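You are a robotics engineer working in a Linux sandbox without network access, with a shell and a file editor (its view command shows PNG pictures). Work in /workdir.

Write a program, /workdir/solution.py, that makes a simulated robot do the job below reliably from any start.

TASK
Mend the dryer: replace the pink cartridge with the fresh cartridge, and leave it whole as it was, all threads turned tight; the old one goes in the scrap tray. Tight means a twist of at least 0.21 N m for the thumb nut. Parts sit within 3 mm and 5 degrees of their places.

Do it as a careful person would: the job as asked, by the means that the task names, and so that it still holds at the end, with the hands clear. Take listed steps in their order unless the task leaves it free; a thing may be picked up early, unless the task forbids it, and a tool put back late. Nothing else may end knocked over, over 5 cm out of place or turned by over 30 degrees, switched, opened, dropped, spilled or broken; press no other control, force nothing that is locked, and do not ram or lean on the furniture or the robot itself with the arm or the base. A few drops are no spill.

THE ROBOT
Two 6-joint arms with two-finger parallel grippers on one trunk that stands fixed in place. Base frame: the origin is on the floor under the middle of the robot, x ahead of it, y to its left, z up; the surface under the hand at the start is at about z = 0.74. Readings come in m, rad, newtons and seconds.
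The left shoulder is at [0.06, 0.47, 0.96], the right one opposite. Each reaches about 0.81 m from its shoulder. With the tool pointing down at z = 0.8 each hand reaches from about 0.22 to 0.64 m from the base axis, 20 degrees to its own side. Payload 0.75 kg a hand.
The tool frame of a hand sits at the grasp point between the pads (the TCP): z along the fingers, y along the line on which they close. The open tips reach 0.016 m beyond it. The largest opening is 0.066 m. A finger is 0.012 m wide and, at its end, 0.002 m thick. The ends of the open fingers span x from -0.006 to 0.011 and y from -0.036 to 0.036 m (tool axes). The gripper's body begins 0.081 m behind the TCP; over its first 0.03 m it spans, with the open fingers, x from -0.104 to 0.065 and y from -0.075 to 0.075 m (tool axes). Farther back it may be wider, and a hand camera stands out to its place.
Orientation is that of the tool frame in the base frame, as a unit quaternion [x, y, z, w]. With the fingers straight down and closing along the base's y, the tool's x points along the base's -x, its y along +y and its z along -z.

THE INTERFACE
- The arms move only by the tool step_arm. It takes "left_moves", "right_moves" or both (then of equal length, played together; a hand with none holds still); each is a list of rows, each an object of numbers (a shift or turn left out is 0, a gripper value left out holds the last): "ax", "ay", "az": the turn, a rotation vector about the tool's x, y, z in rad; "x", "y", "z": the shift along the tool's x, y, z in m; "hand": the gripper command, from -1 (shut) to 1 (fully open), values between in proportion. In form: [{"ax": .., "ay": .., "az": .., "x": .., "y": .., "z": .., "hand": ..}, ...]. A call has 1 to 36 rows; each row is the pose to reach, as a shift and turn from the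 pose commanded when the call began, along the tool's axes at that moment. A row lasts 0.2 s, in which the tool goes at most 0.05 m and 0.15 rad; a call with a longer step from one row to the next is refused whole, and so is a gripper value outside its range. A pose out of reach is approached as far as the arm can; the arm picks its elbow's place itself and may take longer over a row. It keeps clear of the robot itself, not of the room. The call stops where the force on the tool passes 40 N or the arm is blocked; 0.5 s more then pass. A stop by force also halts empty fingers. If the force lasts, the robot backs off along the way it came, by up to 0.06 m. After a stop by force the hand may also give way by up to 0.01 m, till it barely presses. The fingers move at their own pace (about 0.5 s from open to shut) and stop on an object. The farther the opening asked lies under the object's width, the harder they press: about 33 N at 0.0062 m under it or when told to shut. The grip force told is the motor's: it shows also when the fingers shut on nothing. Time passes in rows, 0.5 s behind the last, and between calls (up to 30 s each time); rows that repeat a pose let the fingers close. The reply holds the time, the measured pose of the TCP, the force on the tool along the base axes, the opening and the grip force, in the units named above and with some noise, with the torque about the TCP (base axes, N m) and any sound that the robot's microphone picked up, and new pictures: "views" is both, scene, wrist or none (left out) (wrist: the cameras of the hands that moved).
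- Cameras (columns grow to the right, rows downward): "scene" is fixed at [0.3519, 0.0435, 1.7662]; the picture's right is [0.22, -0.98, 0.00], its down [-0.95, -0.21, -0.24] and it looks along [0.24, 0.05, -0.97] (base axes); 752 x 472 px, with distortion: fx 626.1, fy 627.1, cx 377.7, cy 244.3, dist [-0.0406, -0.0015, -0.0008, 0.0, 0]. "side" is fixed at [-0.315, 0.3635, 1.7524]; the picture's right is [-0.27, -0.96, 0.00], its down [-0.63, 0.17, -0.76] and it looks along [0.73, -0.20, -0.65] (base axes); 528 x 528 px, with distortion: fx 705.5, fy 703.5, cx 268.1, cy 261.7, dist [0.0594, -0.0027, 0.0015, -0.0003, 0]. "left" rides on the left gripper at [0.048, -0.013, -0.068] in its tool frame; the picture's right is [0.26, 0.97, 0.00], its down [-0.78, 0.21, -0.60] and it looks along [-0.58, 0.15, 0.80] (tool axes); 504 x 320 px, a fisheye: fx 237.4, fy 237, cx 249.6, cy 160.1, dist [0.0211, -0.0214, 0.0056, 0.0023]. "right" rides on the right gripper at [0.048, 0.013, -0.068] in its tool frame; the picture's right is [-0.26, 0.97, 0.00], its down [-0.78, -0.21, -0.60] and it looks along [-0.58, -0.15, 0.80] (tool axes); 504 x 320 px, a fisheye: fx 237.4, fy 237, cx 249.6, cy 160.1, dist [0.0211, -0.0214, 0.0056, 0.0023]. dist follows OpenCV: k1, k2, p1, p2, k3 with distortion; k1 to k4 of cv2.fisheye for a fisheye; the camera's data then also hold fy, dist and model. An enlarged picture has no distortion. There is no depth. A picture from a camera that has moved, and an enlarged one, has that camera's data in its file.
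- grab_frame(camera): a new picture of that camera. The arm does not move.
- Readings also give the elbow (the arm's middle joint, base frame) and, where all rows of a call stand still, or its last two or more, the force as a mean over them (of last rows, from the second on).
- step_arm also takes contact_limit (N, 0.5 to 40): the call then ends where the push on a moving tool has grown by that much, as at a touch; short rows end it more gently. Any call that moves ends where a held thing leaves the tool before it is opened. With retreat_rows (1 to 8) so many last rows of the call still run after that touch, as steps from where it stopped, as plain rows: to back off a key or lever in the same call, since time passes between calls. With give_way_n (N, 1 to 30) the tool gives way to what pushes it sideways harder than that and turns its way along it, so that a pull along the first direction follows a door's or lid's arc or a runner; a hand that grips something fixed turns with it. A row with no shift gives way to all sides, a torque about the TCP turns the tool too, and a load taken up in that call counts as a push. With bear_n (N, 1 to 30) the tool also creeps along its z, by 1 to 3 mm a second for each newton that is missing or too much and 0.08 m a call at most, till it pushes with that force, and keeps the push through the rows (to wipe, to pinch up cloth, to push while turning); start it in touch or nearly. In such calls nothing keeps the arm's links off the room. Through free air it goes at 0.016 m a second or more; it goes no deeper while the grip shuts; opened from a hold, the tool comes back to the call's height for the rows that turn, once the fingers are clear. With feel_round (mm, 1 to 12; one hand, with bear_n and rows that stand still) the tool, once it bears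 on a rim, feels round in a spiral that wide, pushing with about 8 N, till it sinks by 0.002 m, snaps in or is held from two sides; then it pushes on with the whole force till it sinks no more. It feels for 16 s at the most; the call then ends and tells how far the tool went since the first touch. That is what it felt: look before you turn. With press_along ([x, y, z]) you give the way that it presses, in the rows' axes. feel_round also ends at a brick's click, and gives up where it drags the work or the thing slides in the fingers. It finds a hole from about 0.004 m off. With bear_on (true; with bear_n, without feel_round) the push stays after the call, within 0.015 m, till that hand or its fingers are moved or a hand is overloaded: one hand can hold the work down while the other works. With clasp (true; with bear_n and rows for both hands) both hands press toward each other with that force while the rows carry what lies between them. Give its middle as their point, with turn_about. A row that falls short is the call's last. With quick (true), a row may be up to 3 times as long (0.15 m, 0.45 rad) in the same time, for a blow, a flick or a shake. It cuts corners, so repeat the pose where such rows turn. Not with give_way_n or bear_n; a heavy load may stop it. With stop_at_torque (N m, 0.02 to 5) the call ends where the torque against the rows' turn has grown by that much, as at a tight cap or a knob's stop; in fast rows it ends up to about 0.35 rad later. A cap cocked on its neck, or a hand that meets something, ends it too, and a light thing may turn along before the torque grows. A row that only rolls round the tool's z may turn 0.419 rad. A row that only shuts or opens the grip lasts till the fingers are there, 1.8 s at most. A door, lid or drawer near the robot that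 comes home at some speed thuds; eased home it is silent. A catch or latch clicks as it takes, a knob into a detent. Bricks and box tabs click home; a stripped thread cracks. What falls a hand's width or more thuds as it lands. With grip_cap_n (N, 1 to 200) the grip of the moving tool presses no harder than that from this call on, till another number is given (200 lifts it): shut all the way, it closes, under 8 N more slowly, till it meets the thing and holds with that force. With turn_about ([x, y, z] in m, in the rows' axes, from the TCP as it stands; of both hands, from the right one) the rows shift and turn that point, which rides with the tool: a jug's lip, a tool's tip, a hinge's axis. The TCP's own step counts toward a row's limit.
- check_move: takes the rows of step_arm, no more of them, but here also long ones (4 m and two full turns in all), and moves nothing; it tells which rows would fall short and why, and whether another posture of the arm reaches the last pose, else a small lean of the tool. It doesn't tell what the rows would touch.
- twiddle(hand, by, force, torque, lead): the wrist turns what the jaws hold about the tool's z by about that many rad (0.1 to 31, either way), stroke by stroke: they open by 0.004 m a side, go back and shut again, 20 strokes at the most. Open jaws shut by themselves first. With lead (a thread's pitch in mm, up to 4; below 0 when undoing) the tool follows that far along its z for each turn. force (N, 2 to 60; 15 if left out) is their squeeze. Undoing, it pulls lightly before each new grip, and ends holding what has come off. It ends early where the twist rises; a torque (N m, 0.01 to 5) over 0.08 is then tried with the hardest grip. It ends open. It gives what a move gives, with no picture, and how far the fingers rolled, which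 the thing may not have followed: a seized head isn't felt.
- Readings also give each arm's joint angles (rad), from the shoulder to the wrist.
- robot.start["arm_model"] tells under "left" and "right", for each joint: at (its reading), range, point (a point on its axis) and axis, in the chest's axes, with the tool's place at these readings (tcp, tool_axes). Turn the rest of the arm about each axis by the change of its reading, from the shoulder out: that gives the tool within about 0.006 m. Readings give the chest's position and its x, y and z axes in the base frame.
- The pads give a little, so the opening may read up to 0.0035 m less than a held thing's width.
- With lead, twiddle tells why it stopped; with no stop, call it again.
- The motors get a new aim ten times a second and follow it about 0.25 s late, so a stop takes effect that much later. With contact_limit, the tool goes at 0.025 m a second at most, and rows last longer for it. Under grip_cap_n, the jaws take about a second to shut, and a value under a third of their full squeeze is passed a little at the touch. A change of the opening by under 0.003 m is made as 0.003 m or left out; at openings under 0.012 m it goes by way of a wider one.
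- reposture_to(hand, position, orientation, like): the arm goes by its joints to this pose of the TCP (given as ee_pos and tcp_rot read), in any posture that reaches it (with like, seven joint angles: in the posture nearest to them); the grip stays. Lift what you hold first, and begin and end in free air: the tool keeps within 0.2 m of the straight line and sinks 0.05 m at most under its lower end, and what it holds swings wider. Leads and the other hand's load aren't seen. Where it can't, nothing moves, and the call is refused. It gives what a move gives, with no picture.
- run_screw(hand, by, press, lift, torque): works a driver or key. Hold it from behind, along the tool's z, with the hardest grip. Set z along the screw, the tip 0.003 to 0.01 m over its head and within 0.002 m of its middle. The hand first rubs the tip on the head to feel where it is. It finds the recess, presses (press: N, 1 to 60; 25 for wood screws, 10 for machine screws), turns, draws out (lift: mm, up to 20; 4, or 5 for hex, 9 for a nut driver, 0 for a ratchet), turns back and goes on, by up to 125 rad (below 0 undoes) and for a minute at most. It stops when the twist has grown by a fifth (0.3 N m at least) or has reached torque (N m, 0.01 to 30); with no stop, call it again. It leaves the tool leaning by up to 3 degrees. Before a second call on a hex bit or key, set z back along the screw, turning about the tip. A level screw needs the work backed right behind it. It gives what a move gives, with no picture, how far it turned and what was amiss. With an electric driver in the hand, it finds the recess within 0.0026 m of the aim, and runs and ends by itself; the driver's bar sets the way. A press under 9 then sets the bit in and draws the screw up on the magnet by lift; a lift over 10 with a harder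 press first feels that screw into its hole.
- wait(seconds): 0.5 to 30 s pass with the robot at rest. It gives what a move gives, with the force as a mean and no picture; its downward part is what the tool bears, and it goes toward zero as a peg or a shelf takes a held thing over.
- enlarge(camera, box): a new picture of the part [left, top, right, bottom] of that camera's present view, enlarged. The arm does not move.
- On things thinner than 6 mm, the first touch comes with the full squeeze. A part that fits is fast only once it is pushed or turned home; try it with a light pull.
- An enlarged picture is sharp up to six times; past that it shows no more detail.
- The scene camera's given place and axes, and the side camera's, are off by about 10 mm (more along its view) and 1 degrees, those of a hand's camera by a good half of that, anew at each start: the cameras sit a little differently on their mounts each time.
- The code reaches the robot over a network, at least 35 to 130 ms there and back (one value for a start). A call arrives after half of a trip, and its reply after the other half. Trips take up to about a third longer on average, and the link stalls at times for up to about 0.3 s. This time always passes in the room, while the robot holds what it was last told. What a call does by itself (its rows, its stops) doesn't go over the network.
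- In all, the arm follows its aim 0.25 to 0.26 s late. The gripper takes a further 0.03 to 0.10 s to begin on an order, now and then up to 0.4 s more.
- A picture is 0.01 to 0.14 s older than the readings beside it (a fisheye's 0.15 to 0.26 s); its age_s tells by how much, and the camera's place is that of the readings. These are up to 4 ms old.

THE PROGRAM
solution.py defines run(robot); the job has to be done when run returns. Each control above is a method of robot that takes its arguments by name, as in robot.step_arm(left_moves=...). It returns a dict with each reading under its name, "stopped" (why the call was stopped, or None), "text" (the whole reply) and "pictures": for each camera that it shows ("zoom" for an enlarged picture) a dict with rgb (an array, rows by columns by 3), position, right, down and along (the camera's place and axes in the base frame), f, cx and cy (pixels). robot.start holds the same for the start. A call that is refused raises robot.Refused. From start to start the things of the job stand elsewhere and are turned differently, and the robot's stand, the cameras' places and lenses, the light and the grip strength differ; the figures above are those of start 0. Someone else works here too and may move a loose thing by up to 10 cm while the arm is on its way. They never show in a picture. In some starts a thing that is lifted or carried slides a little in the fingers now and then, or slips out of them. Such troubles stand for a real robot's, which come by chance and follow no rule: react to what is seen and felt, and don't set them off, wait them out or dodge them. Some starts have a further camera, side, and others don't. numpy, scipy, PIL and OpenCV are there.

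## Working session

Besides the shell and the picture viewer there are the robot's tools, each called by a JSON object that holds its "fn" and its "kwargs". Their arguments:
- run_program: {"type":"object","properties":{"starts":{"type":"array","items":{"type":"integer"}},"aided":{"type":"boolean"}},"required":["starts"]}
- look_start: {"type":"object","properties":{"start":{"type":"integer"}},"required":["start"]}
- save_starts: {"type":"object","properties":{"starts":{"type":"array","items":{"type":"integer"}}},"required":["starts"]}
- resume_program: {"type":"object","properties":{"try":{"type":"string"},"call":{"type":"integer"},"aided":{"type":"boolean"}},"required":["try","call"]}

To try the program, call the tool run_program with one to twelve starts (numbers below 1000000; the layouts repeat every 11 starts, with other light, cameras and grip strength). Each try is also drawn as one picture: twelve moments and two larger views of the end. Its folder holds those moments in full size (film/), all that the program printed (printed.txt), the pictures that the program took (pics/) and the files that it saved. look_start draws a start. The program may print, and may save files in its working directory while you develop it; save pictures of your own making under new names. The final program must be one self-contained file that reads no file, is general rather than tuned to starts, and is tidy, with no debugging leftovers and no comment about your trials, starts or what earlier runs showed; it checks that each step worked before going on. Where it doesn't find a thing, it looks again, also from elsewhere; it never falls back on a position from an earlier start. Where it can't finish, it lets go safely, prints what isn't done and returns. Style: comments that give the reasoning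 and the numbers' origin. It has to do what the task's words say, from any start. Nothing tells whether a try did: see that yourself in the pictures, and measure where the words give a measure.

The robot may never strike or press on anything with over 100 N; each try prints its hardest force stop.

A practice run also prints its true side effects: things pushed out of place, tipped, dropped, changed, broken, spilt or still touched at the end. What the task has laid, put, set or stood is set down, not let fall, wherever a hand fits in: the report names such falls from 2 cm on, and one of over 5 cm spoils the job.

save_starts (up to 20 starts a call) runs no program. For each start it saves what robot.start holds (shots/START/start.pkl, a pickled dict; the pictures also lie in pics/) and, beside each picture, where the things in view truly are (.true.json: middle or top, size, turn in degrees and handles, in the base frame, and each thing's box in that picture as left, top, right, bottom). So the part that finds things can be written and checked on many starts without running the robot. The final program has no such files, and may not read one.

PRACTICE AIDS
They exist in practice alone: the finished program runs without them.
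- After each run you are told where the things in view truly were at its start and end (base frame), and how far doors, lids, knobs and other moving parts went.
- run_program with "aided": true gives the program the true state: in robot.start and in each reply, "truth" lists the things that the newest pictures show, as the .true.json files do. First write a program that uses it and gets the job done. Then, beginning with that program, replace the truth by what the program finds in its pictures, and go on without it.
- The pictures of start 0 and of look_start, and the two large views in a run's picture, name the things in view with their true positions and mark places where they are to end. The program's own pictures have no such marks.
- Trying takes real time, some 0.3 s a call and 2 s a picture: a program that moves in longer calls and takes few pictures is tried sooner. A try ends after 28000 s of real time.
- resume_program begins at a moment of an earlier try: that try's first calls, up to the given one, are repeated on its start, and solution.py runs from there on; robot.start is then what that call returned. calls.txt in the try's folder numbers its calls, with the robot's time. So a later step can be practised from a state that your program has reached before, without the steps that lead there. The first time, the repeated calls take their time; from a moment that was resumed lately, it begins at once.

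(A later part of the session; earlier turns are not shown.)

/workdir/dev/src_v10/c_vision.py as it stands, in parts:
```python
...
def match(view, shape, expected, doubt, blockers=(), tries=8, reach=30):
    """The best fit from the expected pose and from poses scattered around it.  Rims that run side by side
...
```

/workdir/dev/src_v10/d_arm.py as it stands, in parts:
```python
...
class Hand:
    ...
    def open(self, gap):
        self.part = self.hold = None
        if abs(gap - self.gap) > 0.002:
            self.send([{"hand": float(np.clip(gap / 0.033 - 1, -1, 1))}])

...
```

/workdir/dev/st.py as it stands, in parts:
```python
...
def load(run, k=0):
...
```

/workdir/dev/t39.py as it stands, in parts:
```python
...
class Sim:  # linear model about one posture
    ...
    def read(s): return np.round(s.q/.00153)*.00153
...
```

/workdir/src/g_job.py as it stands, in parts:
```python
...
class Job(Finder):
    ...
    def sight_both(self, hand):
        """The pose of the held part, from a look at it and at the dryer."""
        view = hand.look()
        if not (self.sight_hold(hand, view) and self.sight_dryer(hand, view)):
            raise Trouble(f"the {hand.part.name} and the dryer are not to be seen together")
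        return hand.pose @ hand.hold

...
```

```bash
cd /workdir/dev; cat > t103.py <<'E'
import pickle,glob,re,sys,numpy as np
rows=[]
for r in sorted(sum([glob.glob('/workdir/runs/%s*'%a) for a in sys.argv[1:]],[])):
    L=pickle.load(open(r+'/log.pkl','rb')); ctx=''; prev=None
    for l in open(r+'/out.txt'):
        m=re.match(r'\[\d+ t\d+\] (\w+) (\S+)',l)
        if m: ctx=m.group(1)
        m=re.match(r'\s+\[(\d+)\] comes_away -> (\w+) (.*)',l)
        if m:
            n=int(m.group(1))-(m.group(2)=='False'); a=L[n-1]['rep'] if 'left_ee_pos' in L[n-1]['rep'] else L[n-2]['rep']; b=L[n]['rep']
            rows.append((ctx,m.group(2),(b['left_ee_pos'][2]-a['left_ee_pos'][2])*1e3,b['left_ft_force'][2],a['left_ft_force'][2],r[14:],n,m.group(3)))
for ctx in ('unscrew','mount'):
    for res in ('True','False'):
        x=np.array([r[2:5] for r in rows if r[0]==ctx and r[1]==res])
        if len(x): print(ctx,res,len(x),'rise',np.percentile(x[:,0],[0,5,50,95,100]).round(1),'F',np.percentile(x[:,1],[0,5,50,95,100]).round(1))
for r in rows:
    if r[0]=='mount': print(r[1],'%.1f %.1f %.1f'%r[2:5],*r[5:])
E
python3 t103.py 038 039 040 041 042 044; grep -h -A1 'lower -> False' ../runs/04[01]*/out.txt | grep -c nut; python3 - <<'E'
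import re,glob,numpy as np
z=[]
for r in sorted(glob.glob('/workdir/runs/03[89]*')+glob.glob('/workdir/runs/04[0-2]*')):
    t=open(r+'/out.txt').read()
    for m in re.finditer(r'lower -> False foot \[(.*?)\].*\n.*fit nut.*\n.*\n.*\n.*\n.*sight_both.*foot \[(.*?)\]',t):
        z.append([float(v) for v in m.group(2).split()]+[r[14:]])
a=np.array([q[:3] for q in z]); print(len(a)); print(np.sort(a[:,2]).round(1)); print([(q[3],q[:3]) for q in z if q[2]>143.6])
E
```

```text
unscrew True 59 rise [ 2.9  4.1  6.   8.7 11.9] F [-5.8 -5.6 -4.5 -2.   0.2]
unscrew False 399 rise [-0.1  0.1  0.3  0.5  1. ] F [-22.1 -19.8 -16.2 -11.2  -7.6]
mount True 3 rise [3.2 3.2 3.4 4.  4.1] F [-4.9 -4.9 -4.9 -4.6 -4.6]
mount False 2 rise [0.2 0.3 0.8 1.4 1.5] F [-4.4 -4.4 -4.3 -4.2 -4.2]
True 3.2 -4.9 8.9 039_start30 480 foot [ -0.5  -0.2 147.2] tilt [-0.6  0.4] 
True 4.1 -4.9 6.6 041_start66 520 foot [ -0.2  -0.4 149.1] tilt [-0.7 -0. ] 
False 1.5 -4.4 10.1 041_start74 495 foot [  0.5  -0.6 147.2] tilt [-0.8 -0. ] 
False 0.2 -4.2 12.6 041_start75 431 foot [  0.5   0.5 144.6] tilt [-1.4  1.4] 
True 3.4 -4.6 10.2 044_start91 440 foot [ -0.5  -0.6 149.1] tilt [-2.   0.9] 
49
197
[142.1 142.2 142.2 142.2 142.3 142.3 142.3 142.3 142.3 142.3 142.3 142.4
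 142.4 142.4 142.4 142.4 142.4 142.4 142.5 142.5 142.5 142.5 142.6 142.6
 142.6 142.6 142.6 142.6 142.6 142.6 142.7 142.7 142.7 142.7 142.7 142.8
 142.8 142.8 142.8 142.8 142.8 142.8 142.9 143.  143.  143.1 143.1 143.2
 143.3 143.3 143.5 143.5 143.5 143.5 143.6 144.  144.9 145.  145.  145.
 145.1 145.1 145.1 145.4 147.4 147.8 147.8 147.8 147.8 147.9 147.9 147.9
 147.9 147.9 147.9 148.  148.  148.  148.  148.  148.1 148.5 149.3 149.6
 149.6 149.7 149.9 149.9 150.1 150.2 150.2 150.2 150.3 150.3 150.3 150.3
 150.4 150.4 150.4 150.4 150.4 150.4 150.4 150.4 150.4 150.4 150.4 150.4
 150.4 150.5 150.5 150.5 150.5 150.5 150.5 150.5 150.5 150.5 150.5 150.5
 150.5 150.5 150.5 150.5 150.5 150.5 150.5 150.5 150.5 150.5 150.5 150.5
 150.5 150.5 150.6 150.6 150.6 150.6 150.6 150.6 150.6 150.6 150.6 150.6
 150.6 150.6 150.6 150.6 150.6 150.6 150.6 150.6 150.6 150.6 150.6 150.6
 150.6 150.6 150.6 150.6 150.6 150.6 150.6 150.7 150.7 150.7 150.7 150.7
 150.7 150.7 150.7 150.7 150.7 150.7 150.7 150.7 150.7 150.7 150.7 150.7
 150.7 150.7 150.7 150.7 150.7 150.7 150.8 150.8 150.8 150.8 150.9 150.9
 150.9 150.9 150.9 150.9 151. ]
[('038_start30', [1.2, -0.4, 150.5]), ('038_start30', [0.3, -3.6, 147.8]), ('038_start30', [1.8, -1.0, 150.8]), ('038_start30', [0.1, -0.1, 150.5]), ('038_start30', [1.2, -0.6, 150.7]), ('038_start30', [2.7, -2.0, 150.7]), ('038_start30', [2.3, 0.9, 150.6]), ('038_start30', [-0.6, -0.8, 150.5]), ('038_start30', [-0.0, -3.8, 147.9]), ('038_start30', [3.3, -0.1, 150.5]), ('038_start30', [0.1, 1.0, 150.2]), ('038_start30', [-1.3, -4.8, 147.4]), ('038_start30', [0.9, -1.0, 150.6]), ('038_start30', [0.9, -1.3, 150.5]), ('038_start30', [2.3, 0.2, 150.6]), ('038_start30', [1.3, -0.1, 150.6]), ('038_start30', [1.6, 0.0, 150.6]), ('038_start30', [-0.1, -4.1, 148.0]), ('038_start30',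 [1.6, -1.0, 150.1]), ('038_start30', [0.1, -3.7, 147.8]), ('038_start30', [2.4, -0.8, 150.8]), ('038_start30', [1.7, -0.5, 150.6]), ('038_start30', [1.1, -1.6, 150.5]), ('038_start30', [2.3, -2.3, 150.8]), ('038_start30', [1.8, 0.6, 150.7]), ('038_start30', [0.2, -1.2, 150.5]), ('038_start30', [0.8, -0.6, 150.5]), ('038_start30', [3.3, -0.8, 150.7]), ('038_start30', [-1.4, 1.8, 150.5]), ('038_start30', [-0.3, -4.9, 149.3]), ('038_start30', [1.5, -0.2, 150.6]), ('038_start30', [0.1, -4.2, 148.5]), ('038_start30', [2.7, 0.1, 150.5]), ('038_start30', [0.9, 0.7, 150.6]), ('038_start30', [0.0, -3.8, 148.0]), ('038_start30', [1.9, -2.2, 150.9]), ('038_start30', [2.2, 0.4, 150.7]), ('038_start30', [-0.3, -0.6, 150.5]), ('038_start30', [1.2, -1.3, 150.6]), ('038_start30', [3.2, -1.3, 150.7]), ('038_start30', [0.8, 0.7, 150.6]), ('038_start30', [0.3, -2.7, 150.4]), ('038_start30', [1.1, -0.2, 150.7]), ('038_start30', [0.6, -1.0, 150.4]), ('038_start30', [1.9, -0.3, 150.6]), ('038_start30', [1.1, -0.2, 150.5]), ('038_start30', [1.6, -0.8, 149.7]), ('038_start30', [2.1, 0.6, 150.4]), ('038_start30', [-1.5, -0.2, 150.4]), ('038_start30', [1.2, -0.7, 150.4]), ('038_start30', [3.2, -0.5, 150.7]), ('038_start30', [-0.3, 1.4, 150.4]), ('038_start30', [0.3, -3.9, 148.0]), ('038_start30', [1.6, -0.9, 150.6]), ('038_start30', [0.9, -1.1, 150.4]), ('038_start30', [2.2, -0.7, 150.7]), ('038_start30', [-0.5, 0.5, 150.5]), ('038_start30', [-0.1, -0.3, 149.6]), ('038_start30', [3.0, -2.5, 150.3]), ('038_start30', [3.1, 1.4, 150.7]), ('038_start30', [0.1, -1.3, 150.6]), ('038_start30', [0.6, -0.9, 149.6]), ('038_start30', [3.5, -0.3, 149.9]), ('038_start30', [1.2, 0.9, 150.4]), ('038_start30', [0.6, -2.9, 150.4]), ('038_start30', [1.4, -0.9, 150.7]), ('038_start30', [0.6, -0.9, 150.5]), ('038_start30',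 [2.6, -0.5, 150.6]), ('038_start30', [0.7, 0.6, 150.4]), ('038_start30', [1.4, -0.4, 149.9]), ('038_start30', [1.8, -3.1, 150.2]), ('038_start30', [2.5, 1.2, 150.6]), ('038_start30', [-0.9, -0.5, 150.3]), ('038_start30', [0.2, -3.5, 147.9]), ('038_start30', [2.8, -0.3, 150.7]), ('038_start30', [-0.4, 0.9, 150.4]), ('038_start30', [0.6, -3.3, 150.6]), ('038_start30', [1.2, -0.5, 150.5]), ('038_start30', [0.3, -3.9, 147.9]), ('038_start30', [2.9, -0.0, 150.6]), ('038_start30', [0.7, 0.5, 150.5]), ('038_start30', [1.7, -0.4, 145.0]), ('038_start30', [2.5, -1.9, 144.9]), ('038_start30', [0.5, -3.2, 147.8]), ('038_start30', [1.0, -1.8, 150.6]), ('038_start30', [2.0, -1.0, 150.7]), ('038_start30', [0.9, 0.3, 150.4]), ('038_start30', [0.7, -1.5, 150.4]), ('038_start30', [1.6, -1.9, 150.7]), ('038_start30', [3.3, 1.0, 150.7]), ('038_start30', [0.2, -0.5, 150.5]), ('038_start30', [0.9, -1.0, 150.7]), ('038_start30', [3.4, -0.8, 150.9]), ('038_start30', [0.7, 1.3, 150.7]), ('038_start30', [-1.1, -5.1, 147.9]), ('038_start30', [1.3, -0.7, 150.5]), ('038_start30', [0.4, -3.8, 148.0]), ('038_start30', [2.3, -0.1, 150.7]), ('038_start30', [0.9, 0.6, 150.5]), ('038_start30', [2.4, -1.1, 151.0]), ('038_start30', [2.6, -2.9, 150.9]), ('038_start30', [1.7, 1.3, 150.6]), ('038_start30', [-0.0, -1.2, 150.6]), ('038_start30', [1.6, -0.8, 150.6]), ('038_start30', [3.6, -0.4, 150.9]), ('038_start30', [0.8, 1.7, 150.6]), ('038_start30', [-2.1, -6.0, 147.9]), ('038_start30', [1.5, 0.1, 150.6]), ('038_start30', [1.0, -0.9, 150.5]), ('038_start30', [2.1, -0.4, 150.7]), ('038_start30', [1.0, 0.2, 150.7]), ('038_start30', [1.5, -0.9, 150.2]), ('038_start30', [-0.3, -3.7, 147.8]), ('038_start30', [1.8, 0.8, 150.6]), ('038_start30', [0.2, -1.2, 150.5]), ('038_start30', [1.0, -1.0, 150.7]), ('038_start30',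 [2.7, -0.5, 150.9]), ('038_start30', [-0.4, 1.5, 150.6]), ('038_start30', [0.2, -2.4, 150.6]), ('038_start30', [0.9, -0.7, 150.5]), ('038_start30', [0.2, -3.9, 148.0]), ('038_start30', [2.4, -0.3, 150.6]), ('038_start30', [2.0, -0.2, 150.5]), ('038_start30', [0.6, -1.3, 150.5]), ('038_start30', [2.5, -2.2, 150.8]), ('038_start30', [1.9, 1.5, 150.7]), ('038_start30', [0.2, -1.1, 150.6]), ('038_start30', [1.1, -1.5, 150.6]), ('038_start30', [3.0, -1.4, 150.7]), ('038_start30', [-0.8, 1.4, 150.5]), ('038_start30', [-0.3, -4.5, 148.1]), ('038_start30', [1.4, -1.0, 150.3]), ('038_start30', [0.5, -3.8, 147.9]), ('038_start30', [2.1, -1.2, 150.9]), ('038_start30', [0.2, -0.5, 150.3]), ('038_start30', [2.3, -2.0, 145.1]), ('038_start30', [0.2, -1.0, 145.1]), ('038_start42', [1.0, -1.0, 145.0]), ('039_start30', [2.1, -0.7, 144.0]), ('041_start66', [1.5, -0.3, 145.0]), ('041_start74', [1.8, 0.7, 145.4]), ('041_start75', [1.6, -0.8, 145.1])]
```

```bash
cd /workdir && grep -n "def " src/g_job.py && sed -n '/def thread_on/,/def unscrew/p' src/g_job.py
```

```text
6:    def __init__(self, robot):
12:    def overview(self):
16:    def vantages(self):
30:    def close_up(self, camera, pose, point):
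40:    def whole_dryer(self):
45:    def find_tray(self, top):
49:    def find_fresh(self, top):
57:    def look_round(self):
75:    def put_dryer(self, pose):
80:    def meet_dryer(self):
101:    def align_scene(self, foot, yaw):
114:    def map_room(self):
123:    def sight_dryer(self, hand, view, but=None):
135:    def sight_part(self, hand, part):
158:    def sight_hold(self, hand, view):
178:    def suspects(self, part, hand, top):
193:    def search(self, part):
215:    def scan(self, part, hand, top):
239:    def next_on_rod(self, part):
244:    def try_pose(self, view, part, pose, leaning):
257:    def borne(self, part, pose, camera):
283:    def __init__(self, robot):
290:    def approach(self, part, grip):
308:    def pick(self, part, grip):
333:    def pinch(self, hand, part):
343:    def raise_part(self, hand, place):
355:    def lower(self, hand, goal, stride):
372:    def let_go(self, hand):
380:    def tray_has_moved(self):
387:    def set_down(self, hand, place):
424:    def over_rod(self, hand, tool, height):
428:    def sight_both(self, hand):
435:    def line_up(self, hand, tool, shift):
445:    def thread_on(self, hand):
475:    def on_tip(self, pose):
481:    def mount(self, hand):
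493:    def slide_home(self, hand, tool):
509:    def secure(self, part):
522:    def wind_to(self, hand, roll, stride=0.4, **options):
526:    def centre_on_nut(self, hand, height):
532:    def comes_away(self, hand):
541:    def unscrew(self, hand):
555:    def regrip_nut(self, hand):
565:    def run_down(self, hand, frictions):
580:    def turn_tight(self, hand, friction):
592:    def tighten(self, hand):
606:    def carry(self, leg):
612:    def get_clear(self, hand, part):
630:    def bring(self, part, goal):
650:    def work(self):
660:    def withdraw(self):
668:def run(robot):
    def thread_on(self, hand):
        """Gets the part's hole over the rod's tip.  After a miss it aims to three sides, by about the play
        of the tip in the hole; then it looks anew from another side and aims wider."""
        part, fixes = hand.part, len(hand.fixes)
        play = min(part.bore - 0.003, 0.003)
        for lap in range(3):
            posture = self.posture(hand, part, hand.hold, self.seat(part))
            if not posture:
                raise Trouble(f"the {part.name} sits too crooked in the fingers for the rod")
            # From beside the rod the camera sees the rod's tip, which the part hides later.
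            tool = self.over_rod(hand, posture.tool, self.OVER_ROD)
            self.travel(hand, moved(tool, tool[:3, :2] @ (-0.005, -0.045 * np.sign(hand.eye[1, 3]))))
            self.sight_both(hand)
            for side in range(4):
                hand.line(self.over_rod(hand, tool, self.OVER_ROD))
                if part is self.nut:  # wound back, the wrist has a stroke left to start the thread with
                    hand.check_hold(self.wind_to(hand, self.ROLL - 1.2 * lap))
                    tool = hand.pose
                shift = turn(UP * (2.1 * side + lap))[:, 0] * play * (0.8 + 0.4 * lap) * (side > 0)
                tool = self.line_up(hand, tool, shift)
                if self.lower(hand, moved(self.over_rod(hand, tool, ROD_TOP - 0.011), shift), 0.002):
                    if part is self.nut:
                        raise Trouble("the nut passes the rod by")
                    return tool
                if self.on_tip(self.sight_both(hand)) or part is self.nut and not self.comes_away(hand):
                    return tool
            hand.shunned.append(posture.tool)
            del hand.fixes[fixes:]
        raise Trouble(f"the {part.name} does not go onto the rod")

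    def on_tip(self, pose):
        """Whether the rod's tip is in a part's hole.  The nut sinks 3 mm before the thread takes it;
        a part that has missed stays within 1 mm of the top."""
        aside, height = self.on_dryer(pose)
        return aside < 0.003 and height < ROD_TOP - 0.002

    def mount(self, hand):
        """Puts the held part onto the rod: onto its seat or, for the nut, onto the start of the thread."""
        part = hand.part
        tool = self.thread_on(hand)
        if part is not self.nut:
            self.slide_home(hand, tool)
        elif norm(hand.hold[:2, 3]) < 0.0012:  # off the wrist's axis, it is turned only after a new grip
            hand.check_hold(self.wind_to(hand, -self.ROLL, 0.25))
        self.let_go(hand)
        part.on_rod, part.doubt = True, ON_THE_ROD
        part.pose = moved(self.dryer, UP * self.on_dryer(part.pose)[1])

    def slide_home(self, hand, tool):
        """Lowers the part onto its seat; where it hangs on a rim, it is tried 1.2 mm to another side."""
        part = hand.part
        for attempt in range(5):
            shift = 0.0012 * (attempt > 0) * np.array([np.cos(attempt * 1.6), np.sin(attempt * 1.6), 0])
            home = moved(self.over_rod(hand, tool, part.seat), shift)
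            if attempt:
                hand.line(moved(home, UP * (hand.pose[2, 3] - home[2, 3] + 0.004)))
            if self.lower(hand, moved(home, UP * 0.014), 0.008):
                self.lower(hand, moved(home, -UP * 0.008), 0.002)
            self.sight_hold(hand, hand.look())
            if self.on_dryer(hand.pose @ hand.hold)[1] < part.seat + 0.0025:
                return
        if self.on_dryer(hand.pose @ hand.hold)[1] > part.seat + 0.012:
            raise Trouble(f"the {part.name} sticks on the rod")

    def secure(self, part):
        """Checks a part on the rod against the task's 3 mm, and tightens the nut.  At that height
        a part lies flat on its seat: 5 degrees of tilt would lift its middle by more than 2 mm."""
        grip = next(self.grips(part, self.place_of(part), True), None)
        if not grip or self.approach(part, grip) is None:
            return False
        if part is self.nut:
            return self.on_tip(part.pose) and self.tighten(grip.hand)
        aside, height = self.on_dryer(part.pose)
        return aside < 0.003 and abs(height - part.seat) < 0.0025

    # ---- the thread

    def wind_to(self, hand, roll, stride=0.4, **options):
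        """Turns the wrist to an angle that grows the way a nut comes off."""
        return hand.roll(-hand.chain.roll_way * hand.joints[5] - roll, stride, **options)

    def centre_on_nut(self, hand, height):
        """Sets the open hand upright on the rod's axis, with the nut's foot at this height."""
        tool = frame(swing(hand.pose[:3, 2], -UP) @ hand.pose[:3, :3])
        hand.settle(moved(tool, self.dryer[:3, 3] + UP * (height + nominal_hold(self.nut, 0)[2, 3])))
        self.nut.pose = moved(self.dryer, UP * height)

    def comes_away(self, hand):
        """Pulls with 7 mm of the arm's spring.  On the thread the nut gives 0.4 mm at most."""
        start = hand.pose
        hand.line(moved(start, UP * 0.007))
        if hand.pose[2, 3] - start[2, 3] > 0.002:
            return True
        hand.relax()
        return False

    def unscrew(self, hand):
```

```bash
cd /workdir && cat src/d_arm.py
```

```text
# ---------------------------------------------------------------- the arms

class Chain:
    """The six moving joints: waist, shoulder, elbow, forearm, wrist, roll."""

    def __init__(self, start, side):
        model = start["arm_model"][side]
        chest = frame(np.transpose(start["chest axes"]), start["chest position"])
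        self.used = norm(model["axis"], axis=1) > 0.5
        self.rest = np.array(model["at"])[self.used]
        self.axes = np.array(model["axis"])[self.used] @ chest[:3, :3].T
        self.axes /= norm(self.axes, axis=1)[:, None]
        self.pivots = apply(chest, np.array(model["point"])[self.used])
        self.shoulder = self.pivots[1]
        axes = Rotation.from_matrix(chest[:3, :3] @ np.transpose(model["tool_axes"])).as_matrix()
        self.tool = frame(axes, apply(chest, np.array(model["tcp"])))
        self.low, self.high = np.transpose(model["range"])[:, self.used]
        self.low[2] = 0.42     # the elbow is straight at 0.2, where the arm can't be steered
        self.high[1] -= 0.025  # the shoulder's command runs this far ahead of it, and has to stay in range
        self.waist_way, self.roll_way = np.sign([self.axes[0] @ UP, self.axes[5] @ self.tool[:3, 2]])  # the arms mirror

    def unfold(self, joints):
        """The tool's pose, and its shift and turn for a turn of each joint."""
        pose, axes, pivots = np.eye(4), [], []
        for axis, pivot, angle in zip(self.axes, self.pivots, joints - self.rest):
            axes.append(pose[:3, :3] @ axis)
            pivots.append(apply(pose, pivot))
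            rotation = turn(axis * angle)
            pose = pose @ frame(rotation, pivot - rotation @ pivot)
        pose = pose @ self.tool
        return pose, np.vstack([np.cross(axes, pose[:3, 3] - pivots).T, np.transpose(axes)])

    def pose(self, joints):
        return self.unfold(joints)[0]

    def solve(self, goal, joints):
        """The joints near the given ones that come closest to the goal.  A radian counts
        as only 0.1 m, so that at the end of its reach the tool leans before it falls short."""
        weights = np.array([1, 1, 1, 0.1, 0.1, 0.1])
        for _ in range(25):
            pose, slopes = self.unfold(joints)
            miss = weights * np.r_[goal[:3, 3] - pose[:3, 3], turn_vector(goal[:3, :3] @ pose[:3, :3].T)]
            slopes = slopes * weights[:, None]
            for _ in range(2):
                step = np.linalg.solve(slopes.T @ slopes + 1e-6 * np.eye(6), slopes.T @ miss)
                at_stop = ((joints <= self.low) & (step < 0)) | ((joints >= self.high) & (step > 0))
                slopes = slopes * ~at_stop
            joints = np.clip(joints + step / max(1, abs(step).max() / 0.5), self.low, self.high)
            if abs(step).max() < 1e-4:
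                break
        return joints


Sighting = namedtuple("Sighting", "score pose error doubt")


class Hand:
    """One arm with its gripper and camera.  All poses here are the best guess of true ones."""

    ROW = ("x", "y", "z", "ax", "ay", "az")
    UNKNOWN = spread(0.006, 0.006, 0.008, 0.05, 0.05, 0.05)  # the readings' error, as the description gives it

    def __init__(self, robot, side):
        self.robot, self.side = robot, side
        self.chain = Chain(robot.start, side)
        self.take_readings(robot.start)
        self.command = self.joints.copy()
        picture = robot.start["pictures"][side]
        self.lens = picture["f"], picture["cx"], picture["cy"]
        self.eye, self.eye_known = inv(self.read) @ View(picture).pose, False
        self.error = np.zeros(6)  # shift and turn about the TCP, base axes, from the read pose to the true one
        self.fixes = []           # (joints, error, its covariance) as the camera has found them
        self.shunned = []         # poses in which things went wrong; the hand is not planned into them again
        self.part = self.hold = None  # what is in the fingers, and its pose in the tool frame

    def take_readings(self, reply):
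        def reading(name):
            return np.array(reply[f"{self.side}_{name}"], float)
        # The joints' angles are rounded to 1 mrad; the position, told to 0.1 mm, refines them.
        joints = reading("joint angles")[self.chain.used]
        pose, slopes = self.chain.unfold(joints)
        self.joints = joints + np.linalg.pinv(slopes[:3]) @ (reading("ee_pos") - pose[:3, 3])
        self.read = self.chain.pose(self.joints)
        self.gap, self.torque = float(reading("finger_gap")), reading("ft_torque")
        self.borne = reading("ft_force")[2]  # friction alone makes this up to 5 N

    def slack(self):
        """A joint sticks until its command is this far ahead of it (measured by moving each one
        to and fro).  The shoulder's friction grows with the arm's weight on it, so with the reach."""
        reach = norm((self.read[:3, 3] - self.chain.shoulder)[:2])
        return np.array([4.0, 24 * reach, 7.0, 2.0, 3.0, 4.5]) / 1000

    # ---- where the hand truly is

    def corrected(self, read, error=None):
        """The true tool pose for a read one."""
        error = self.error if error is None else error
        return frame(turn(error[3:]) @ read[:3, :3], read[:3, 3] + error[:3])

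    @property
    def pose(self):
        return self.corrected(self.read)

    @property
    def camera(self):
        return self.pose @ self.eye

    def pose_at(self, joints):
        return self.corrected(self.chain.pose(joints))

    def joints_for(self, goal, near):
        return self.chain.solve(self.corrected(goal, -self.error), near)

    def nearest_fix(self, joints):
        """The error found in the most similar posture, and how far it can be trusted in this one.
        The error changes by about 4 mm and 0.03 rad per radian of the joints, hardly with the roll."""
        if not self.fixes:
            return np.zeros(6), self.UNKNOWN
        apart = [norm((joints - fix[0]) * (1, 1, 1, 1, 1, 0.15)) for fix in self.fixes]
        index = np.argmin(apart - 0.01 * np.arange(len(apart)))  # the newer, the better
        shift, tilt = 0.0005 + 0.006 * min(apart[index], 1.2), 0.003 + 0.04 * min(apart[index], 1.2)
        return self.fixes[index][1], self.fixes[index][2] + spread(shift, shift, shift, tilt, tilt, tilt)

    # ---- seeing

    def look(self, half_width=0.5, below=0.0):
        """A picture from the top edge of the fisheye, which looks along the fingers, down to
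        a little below its middle; both measures are in radians from that middle."""
        self.take_readings(self.robot.wait(seconds=0.5))  # the picture is up to 0.26 s old
        self.check_hold(None)
        f, cx, cy = self.lens
        box = [cx - half_width * f, 0, cx + half_width * f, cy + below * f]
        return View(self.robot.enlarge(camera=self.side, box=[int(v) for v in box])["pictures"]["zoom"])

    def find_eye(self):
        """The camera sits some 5 mm off its told place; the fingers in its picture give the true one."""
        for gap in (0.066, 0.045, 0.03):
            self.open(gap)
            fit = match(self.look(0.6, 0.3), fingers(self.gap), inv(self.eye),
                        spread(0.006, 0.006, 0.006, 0.004, 0.004, 0.004), tries=12, reach=45)
            if fit.score > 0.5:
                self.eye, self.eye_known = inv(fit.pose), True
                return
        raise Trouble(f"the {self.side} camera does not make out its fingers")

    def in_the_way(self, others=()):
        """What may hide something from the camera: the fingers, their load, and other (pose, shape)s."""
        blockers = [(inv(self.eye), fingers(self.gap, whole=True))]
        if self.part:
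            blockers.append((inv(self.eye) @ self.hold, self.part.hull))
        return blockers + [(inv(self.camera) @ pose, shape) for pose, shape in others]

    def sight(self, view, shape, pose, doubt, others=(), anchor=None, **search):
        """Looks for a shape near a pose that is known up to the covariance doubt.  What the picture
        shows amiss is shared out between the thing and the hand by how unsure each one is.
        With an anchor, only the place of that point of the shape is trusted, not its tilt."""
        expected = inv(self.camera) @ pose
        effect = -carry_over(inv(pose) @ frame(None, self.pose[:3, 3]))
        own = self.nearest_fix(self.joints)[1]
        fit = match(view, shape, expected, doubt + effect @ own @ effect.T, self.in_the_way(others), **search)
        if fit.score < CLEAR:  # once more, as if the hand were as unsure as at the start
            unsure = own + self.UNKNOWN
            wider = match(view, shape, expected, doubt + effect @ unsure @ effect.T, self.in_the_way(others),
                          tries=32, reach=45)
            if wider.score > fit.score + 0.05:
                fit, own = wider, unsure
        both = doubt + effect @ own @ effect.T
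        if anchor is not None:
            there = fit.pose @ frame(None, anchor)
            fit = Fit(carried(fit.pose, there, frame(expected[:3, :3], there[:3, 3])), both, fit.score)
        pose = pose @ twist(doubt @ inv(both) @ untwist(inv(expected) @ fit.pose))
        tool = pose @ inv(fit.pose) @ inv(self.eye)
        gain = own @ effect.T @ inv(both)
        error = np.r_[tool[:3, 3] - self.read[:3, 3], turn_vector(tool[:3, :3] @ self.read[:3, :3].T)]
        return Sighting(fit.score, pose, error, own - gain @ (both - fit.spread) @ gain.T)

    def believe(self, sighting):
        self.error = sighting.error
        self.fixes.append((self.joints, sighting.error, sighting.doubt))

    # ---- moving

    def send(self, rows, **options):
        try:
            reply = self.robot.step_arm(**{f"{self.side}_moves": rows}, **options)
        except self.robot.Refused as refusal:
            raise Trouble(f"a move of the {self.side} arm was refused: {refusal}") from None
        self.take_readings(reply)
        if reply["stopped"]:
            self.command = self.joints.copy()  # after a stop the robot aims at where it is
        return reply["stopped"]

    def follow(self, path):
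        """Goes through joint positions, each joint's command ahead by its slack.  What the arm
        has stayed behind beyond that is sag, and is written off."""
        def rows_between(a, b):  # a thinned path has steps of about 1, which are left whole
            return np.linspace(a, b, int(self.rows_apart(self.chain.pose(a), self.chain.pose(b)) / 1.15) + 2)[1:]

        path = [joints for a, b in zip([self.joints] + path, path) for joints in rows_between(a, b)]
        for first in range(0, len(path), 20):
            slack = self.slack()
            self.command = self.joints + np.clip(self.command - self.joints, -slack, slack)
            origin, at, rows = inv(self.chain.pose(self.command)), self.joints, []
            for joints in path[first:first + 20]:
                moves = abs(joints - at) > 0.001  # the encoders count in steps of 1.5 mrad
                self.command = np.where(moves, joints + np.sign(joints - at) * slack, self.command)
                at = np.where(moves, joints, at)
                rows.append(dict(zip(self.ROW, untwist(origin @ self.chain.pose(self.command)).tolist())))
            self.check_hold(self.send(rows + rows[-1:]))

    def check_hold(self, stopped):
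        """Raises Trouble after a stop, or if the gap has shrunk by twice what the pads can give."""
        if self.part and (self.gap < self.part.width - 0.008 or "left the tool" in (stopped or "")):
            part, self.part = self.part, None
            part.pose = self.pose @ self.hold
            raise Trouble(f"the {part.name} slipped out")
        if stopped:
            self.shunned.append(self.pose)
            raise Trouble(f"the {self.side} arm was stopped: {stopped}")

    def straight(self, joints, goal, stride):
        """The joint positions along a straight line, stride m or 0.1 rad apart at most."""
        start = self.pose_at(joints)
        shift, rotation = goal[:3, 3] - start[:3, 3], turn_vector(goal[:3, :3] @ start[:3, :3].T)
        count = int(max(norm(shift) / stride, norm(rotation) / 0.1)) + 1
        path = [joints]
        for share in np.arange(1, count + 1) / count:
            between = frame(turn(rotation * share) @ start[:3, :3], start[:3, 3] + shift * share)
            path.append(self.joints_for(between, path[-1]))
        return path[1:]

    @staticmethod
    def rows_apart(a, b):
        """In rows of 0.03 m and 0.11 rad, which leaves room for the slack within the robot's limits."""
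        step = untwist(inv(a) @ b)
        return max(norm(step[:3]) / 0.03, norm(step[3:]) / 0.11)

    def thinned(self, path):
        """Leaves out as many positions as the length of a row allows."""
        poses, kept = [self.chain.pose(joints) for joints in path], []
        last = self.read
        for joints, pose, following in zip(path, poses, poses[1:]):
            if self.rows_apart(last, following) > 1:
                kept.append(joints)
                last = pose
        return kept + path[-1:]

    def line(self, goal, stride=0.01):
        self.follow(self.straight(self.joints, goal, stride))

    def creep(self, shift, point, pressing=False):
        """Shifts a point of the tool frame by a few mm.  A turn of the aim comes out some 3 mrad wrong,
        which is 1 mm at the finger tips.  So the aim is only shifted, as far as it takes to drag
        the joints through their slack and along."""
        slack = self.slack()
        ahead = np.clip(self.command - self.joints, -slack, slack)
        if not pressing:  # in free air, a longer lead is more likely misjudged than real
            self.command += 0.3 * (self.joints + ahead - self.command)
        aim, slopes = self.chain.unfold(self.command)
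        per_shift = np.linalg.pinv(slopes)[:, :3]
        effect = slopes[:3] + np.cross(slopes[3:].T, aim[:3, :3] @ point).T
        step = np.zeros(3)
        for _ in range(200):  # a joint follows only the part of its pull that exceeds its slack
            pull = ahead + per_shift @ step
            step += 0.2 * (shift - effect @ (pull - np.clip(pull, -slack, slack)))
        self.command = self.chain.solve(moved(aim, step), self.command)
        self.check_hold(self.send([dict(zip(self.ROW, (step @ aim[:3, :3]).tolist()))] * 2))

    def miss(self, goal, point):
        return apply(goal, point) - apply(self.pose, point)

    def settle(self, goal, point=np.array([0, 0, 0.013]), within=0.0007):
        """Nudges the hand until a point of the tool frame, else the middle of the pads, is at its goal,
        or as near to it as the joints' stops allow.  One step of the encoders is about 0.7 mm there."""
        goal = self.pose_at(self.joints_for(goal, self.joints))
        for attempt in range(7):
            if self.borne > 10:  # something bears the hand, and it would only drag on that
                goal = moved(goal, UP * (0.002 - self.miss(goal, point)[2]).clip(0))
            miss, askew = self.miss(goal, point), norm(turn_vector(goal[:3, :3] @ self.pose[:3, :3].T))
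            if norm(miss) > 0.006 or askew > (0.04 if attempt else 0.02):
                self.line(goal)
            elif norm(miss[:2]) > within or abs(miss[2]) > 0.0015:
                self.creep(miss, point)
            else:
                return

    def relax(self):
        """Takes the push out of the arm by aiming at where it is."""
        row = untwist(inv(self.chain.pose(self.command)) @ self.read)
        self.command = self.joints.copy()
        self.check_hold(self.send([dict(zip(self.ROW, row.tolist()))] * 2))

    def roll(self, angle, stride=0.4, **options):
        """Turns the tool about its z and nothing else; tells why it stopped, if it did."""
        count = int(abs(angle) / stride) + 1
        self.command[5] += angle * self.chain.roll_way
        return self.send([{"az": angle * (i + 1) / count} for i in range(count)], **options)

    def open(self, gap):
        self.part = self.hold = None
        if abs(gap - self.gap) > 0.002:
            self.send([{"hand": float(np.clip(gap / 0.033 - 1, -1, 1))}])

    def shut(self):
        self.send([{"hand": -1.0}])
```

```bash
cd /workdir && sed -n '275,425p' src/g_job.py
```

```text
# ---------------------------------------------------------------- the job

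class Job(Finder):
    PITCH = 0.00125  # the rod is an M8
    TIGHT = 0.27     # N m read beyond friction: 0.21 is asked, and the gears may swallow a fifth
    AIM = 0.33       # that, and three times the reading's noise
    ROLL = 2.7       # a stroke goes from -ROLL to ROLL of the wrist's 3.05

    def __init__(self, robot):
        super().__init__(robot)
        self.steps = [(self.nut, "table"), (self.lid, "table"), (self.jacket, "table"), (self.pink, "tray"),
                      (self.fresh, "rod"), (self.jacket, "rod"), (self.lid, "rod"), (self.nut, "rod")]

    # ---- picking up

    def approach(self, part, grip):
        """Brings the open hand before a part and looks at it.  Gives the tool's pose for the grip,
        or None if the part lies so differently that a new plan is called for."""
        hand, part.pose = grip.hand, grip.source.pose
        self.hover(self.right if hand is self.left else self.left)
        if not hand.eye_known:
            hand.find_eye()
        posture = self.posture(hand, part, grip.hold, grip.source)
        if not posture:
            return None
        hand.open(self.opening(part))
        self.travel(hand, backed(posture.tool, self.standoff(part) + 2 * np.sqrt(part.doubt[0, 0])))
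        self.sight_part(hand, part)
        shift = norm(part.middle() - part.middle(grip.source.pose))
        tilt = angle_between(part.pose[:3, 2], grip.source.pose[:3, 2])
        grasp = carried(posture.tool, grip.source.pose, part.pose)
        return grasp if shift < 0.015 and tilt < 0.15 and np.isfinite(self.strain(hand, grasp)) else None

    def pick(self, part, grip):
        """Takes a part and lifts it clear; False if that needs a new plan."""
        hand, grasp = grip.hand, self.approach(part, grip)
        if grasp is None:
            return False
        near = backed(grasp, self.standoff(part) - 0.012)
        hand.line(near)
        hand.settle(near, within=0.0015)
        hand.line(grasp)
        for _ in range(3):
            if hand.borne > 7 and not part.on_rod:  # the finger tips are on the table
                grasp = moved(grasp, UP * (hand.pose[2, 3] - grasp[2, 3] + 0.002))
                hand.relax()
                hand.line(grasp)
        before = part.pose
        self.sight_part(hand, part)
        hand.settle(carried(grasp, before, part.pose), within=0.0006 if part is self.nut else 0.001)
        if part is self.nut and part.on_rod:
            self.unscrew(hand)
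        else:
            self.pinch(hand, part)
        part.on_rod = False
        self.raise_part(hand, grip.source)
        return True

    def pinch(self, hand, part):
        """Shuts the fingers, which centres the part between them, and checks the gap."""
        hold = inv(hand.pose) @ part.pose
        hand.shut()
        if not -0.005 < hand.gap - part.width < 0.002:  # the pads give by up to 3.5 mm
            raise Trouble(f"the fingers did not close on the {part.name}")
        hold[1, 3] -= apply(hold, UP * part.grip)[1]
        hand.part, hand.hold = part, hold
        part.unproven.clear()

    def raise_part(self, hand, place):
        """Lifts the part clear of its place, and farther if it has slid down in the fingers."""
        foot = place.pose[:3, 3] + UP * self.lift(place)
        for _ in range(3):
            rest = foot - (hand.pose @ hand.hold)[:3, 3]
            if rest[2] < 0.004:
                break
            hand.line(moved(hand.pose, rest if place.kind == "rod" else UP * rest[2]), 0.008)
            self.sight_hold(hand, hand.look())

    # ---- putting down

    def lower(self, hand, goal, stride):
        """Takes the part straight down to the tool's goal, unless something bears it first.  Friction
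        hides a light touch in the force reading, but the hand stays behind its aim, with about
        1 N per mm.  In free air, too, it sticks for a step or two, but not for four."""
        foot, heights, stuck, free = hand.hold[:3, 3], [hand.pose[2, 3]], False, max(0, hand.borne)
        while (miss := hand.miss(goal, foot))[2] < -0.001:
            step = 0.002 if stuck else np.clip(-miss[2], 0.002, stride)
            if step > 0.004:
                hand.line(moved(goal, -UP * (miss[2] + step)))
            else:
                hand.creep(np.r_[0.7 * miss[:2], -step], foot, stuck)  # a full correction would overshoot
            heights.append(hand.pose[2, 3])
            stuck = heights[-2] - heights[-1] < step / 2
            if len(heights) > 4 and heights[-5] - heights[-1] < 0.0022 or stuck and hand.borne > free + 14:
                return False
        return True

    def let_go(self, hand):
        part = hand.part
        opening = self.opening(part)
        hand.relax()
        part.pose = hand.pose @ hand.hold
        hand.open(opening)
        hand.line(backed(hand.pose, self.standoff(part)))

    def tray_has_moved(self):
        """Whether the scene camera sees more than 4 square cm of yellow off the tray's place."""
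        top = Survey(self.overview())
        around = apply(inv(self.tray), np.dstack([top.grid, np.zeros(top.CELLS)]))[..., :2]
        off = (abs(around) > 0.095).any(2) & (norm(around, axis=2) < 0.2) & ~self.survey.yellow
        return (top.yellow & off).sum() * top.CELL**2 > 0.0004

    def set_down(self, hand, place):
        """Lowers the part until table or tray bears it, lets go, and looks whether it stands.
        The height is up to 20 mm unsure, so a touch counts from 24 mm above to 25 mm below."""
        part = hand.part
        for _ in range(3):  # a part that has swung on the way calls for another posture
            for place in [place] + self.tray_places() * (place.kind == "tray"):
                if posture := self.posture(hand, part, hand.hold, place):
                    break
            else:
                raise Trouble(f"the {part.name} sits too crooked in the fingers for its place")
            self.travel(hand, moved(posture.tool, UP * self.lift(place)))
            before = posture.tool @ hand.hold
            self.sight_hold(hand, hand.look())
            tool = carried(posture.tool, posture.tool @ hand.hold, before)
            if angle_between(tool[:3, 2], posture.tool[:3, 2]) < 0.15:
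                break
        if place.kind == "tray" and self.tray_has_moved():
            raise Trouble("the tray has been moved")
        hand.line(moved(tool, UP * self.lift(place)))
        for _ in range(2):  # a stretched arm can stick in free air, too, so an early stop is tried again
            if self.lower(hand, moved(tool, UP * 0.014), 0.006) and self.lower(hand, moved(tool, -UP * 0.025), 0.003):
                raise Trouble(f"nothing bears the {part.name}")
            early = hand.pose[2, 3] - tool[2, 3]
            if early < 0.008 or hand.borne > 8:
                break
        if early > 0.024:
            self.survey.room[norm(self.survey.grid - place.pose[:2, 3], axis=2) < 0.08] = 0
            raise Trouble(f"something is in the way of the {part.name}")
        self.let_go(hand)
        if place.kind == "fallen":
            part.lost = True
        else:
            part.pose, part.doubt = standing(np.r_[part.pose[:2, 3], place.pose[2, 3]]), SEEN_CLOSE
            self.sight_part(hand, part)

    # ---- onto the rod

    def over_rod(self, hand, tool, height):
        """The tool pose, turned as little as may be, that holds the part upright on the rod's axis."""
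```

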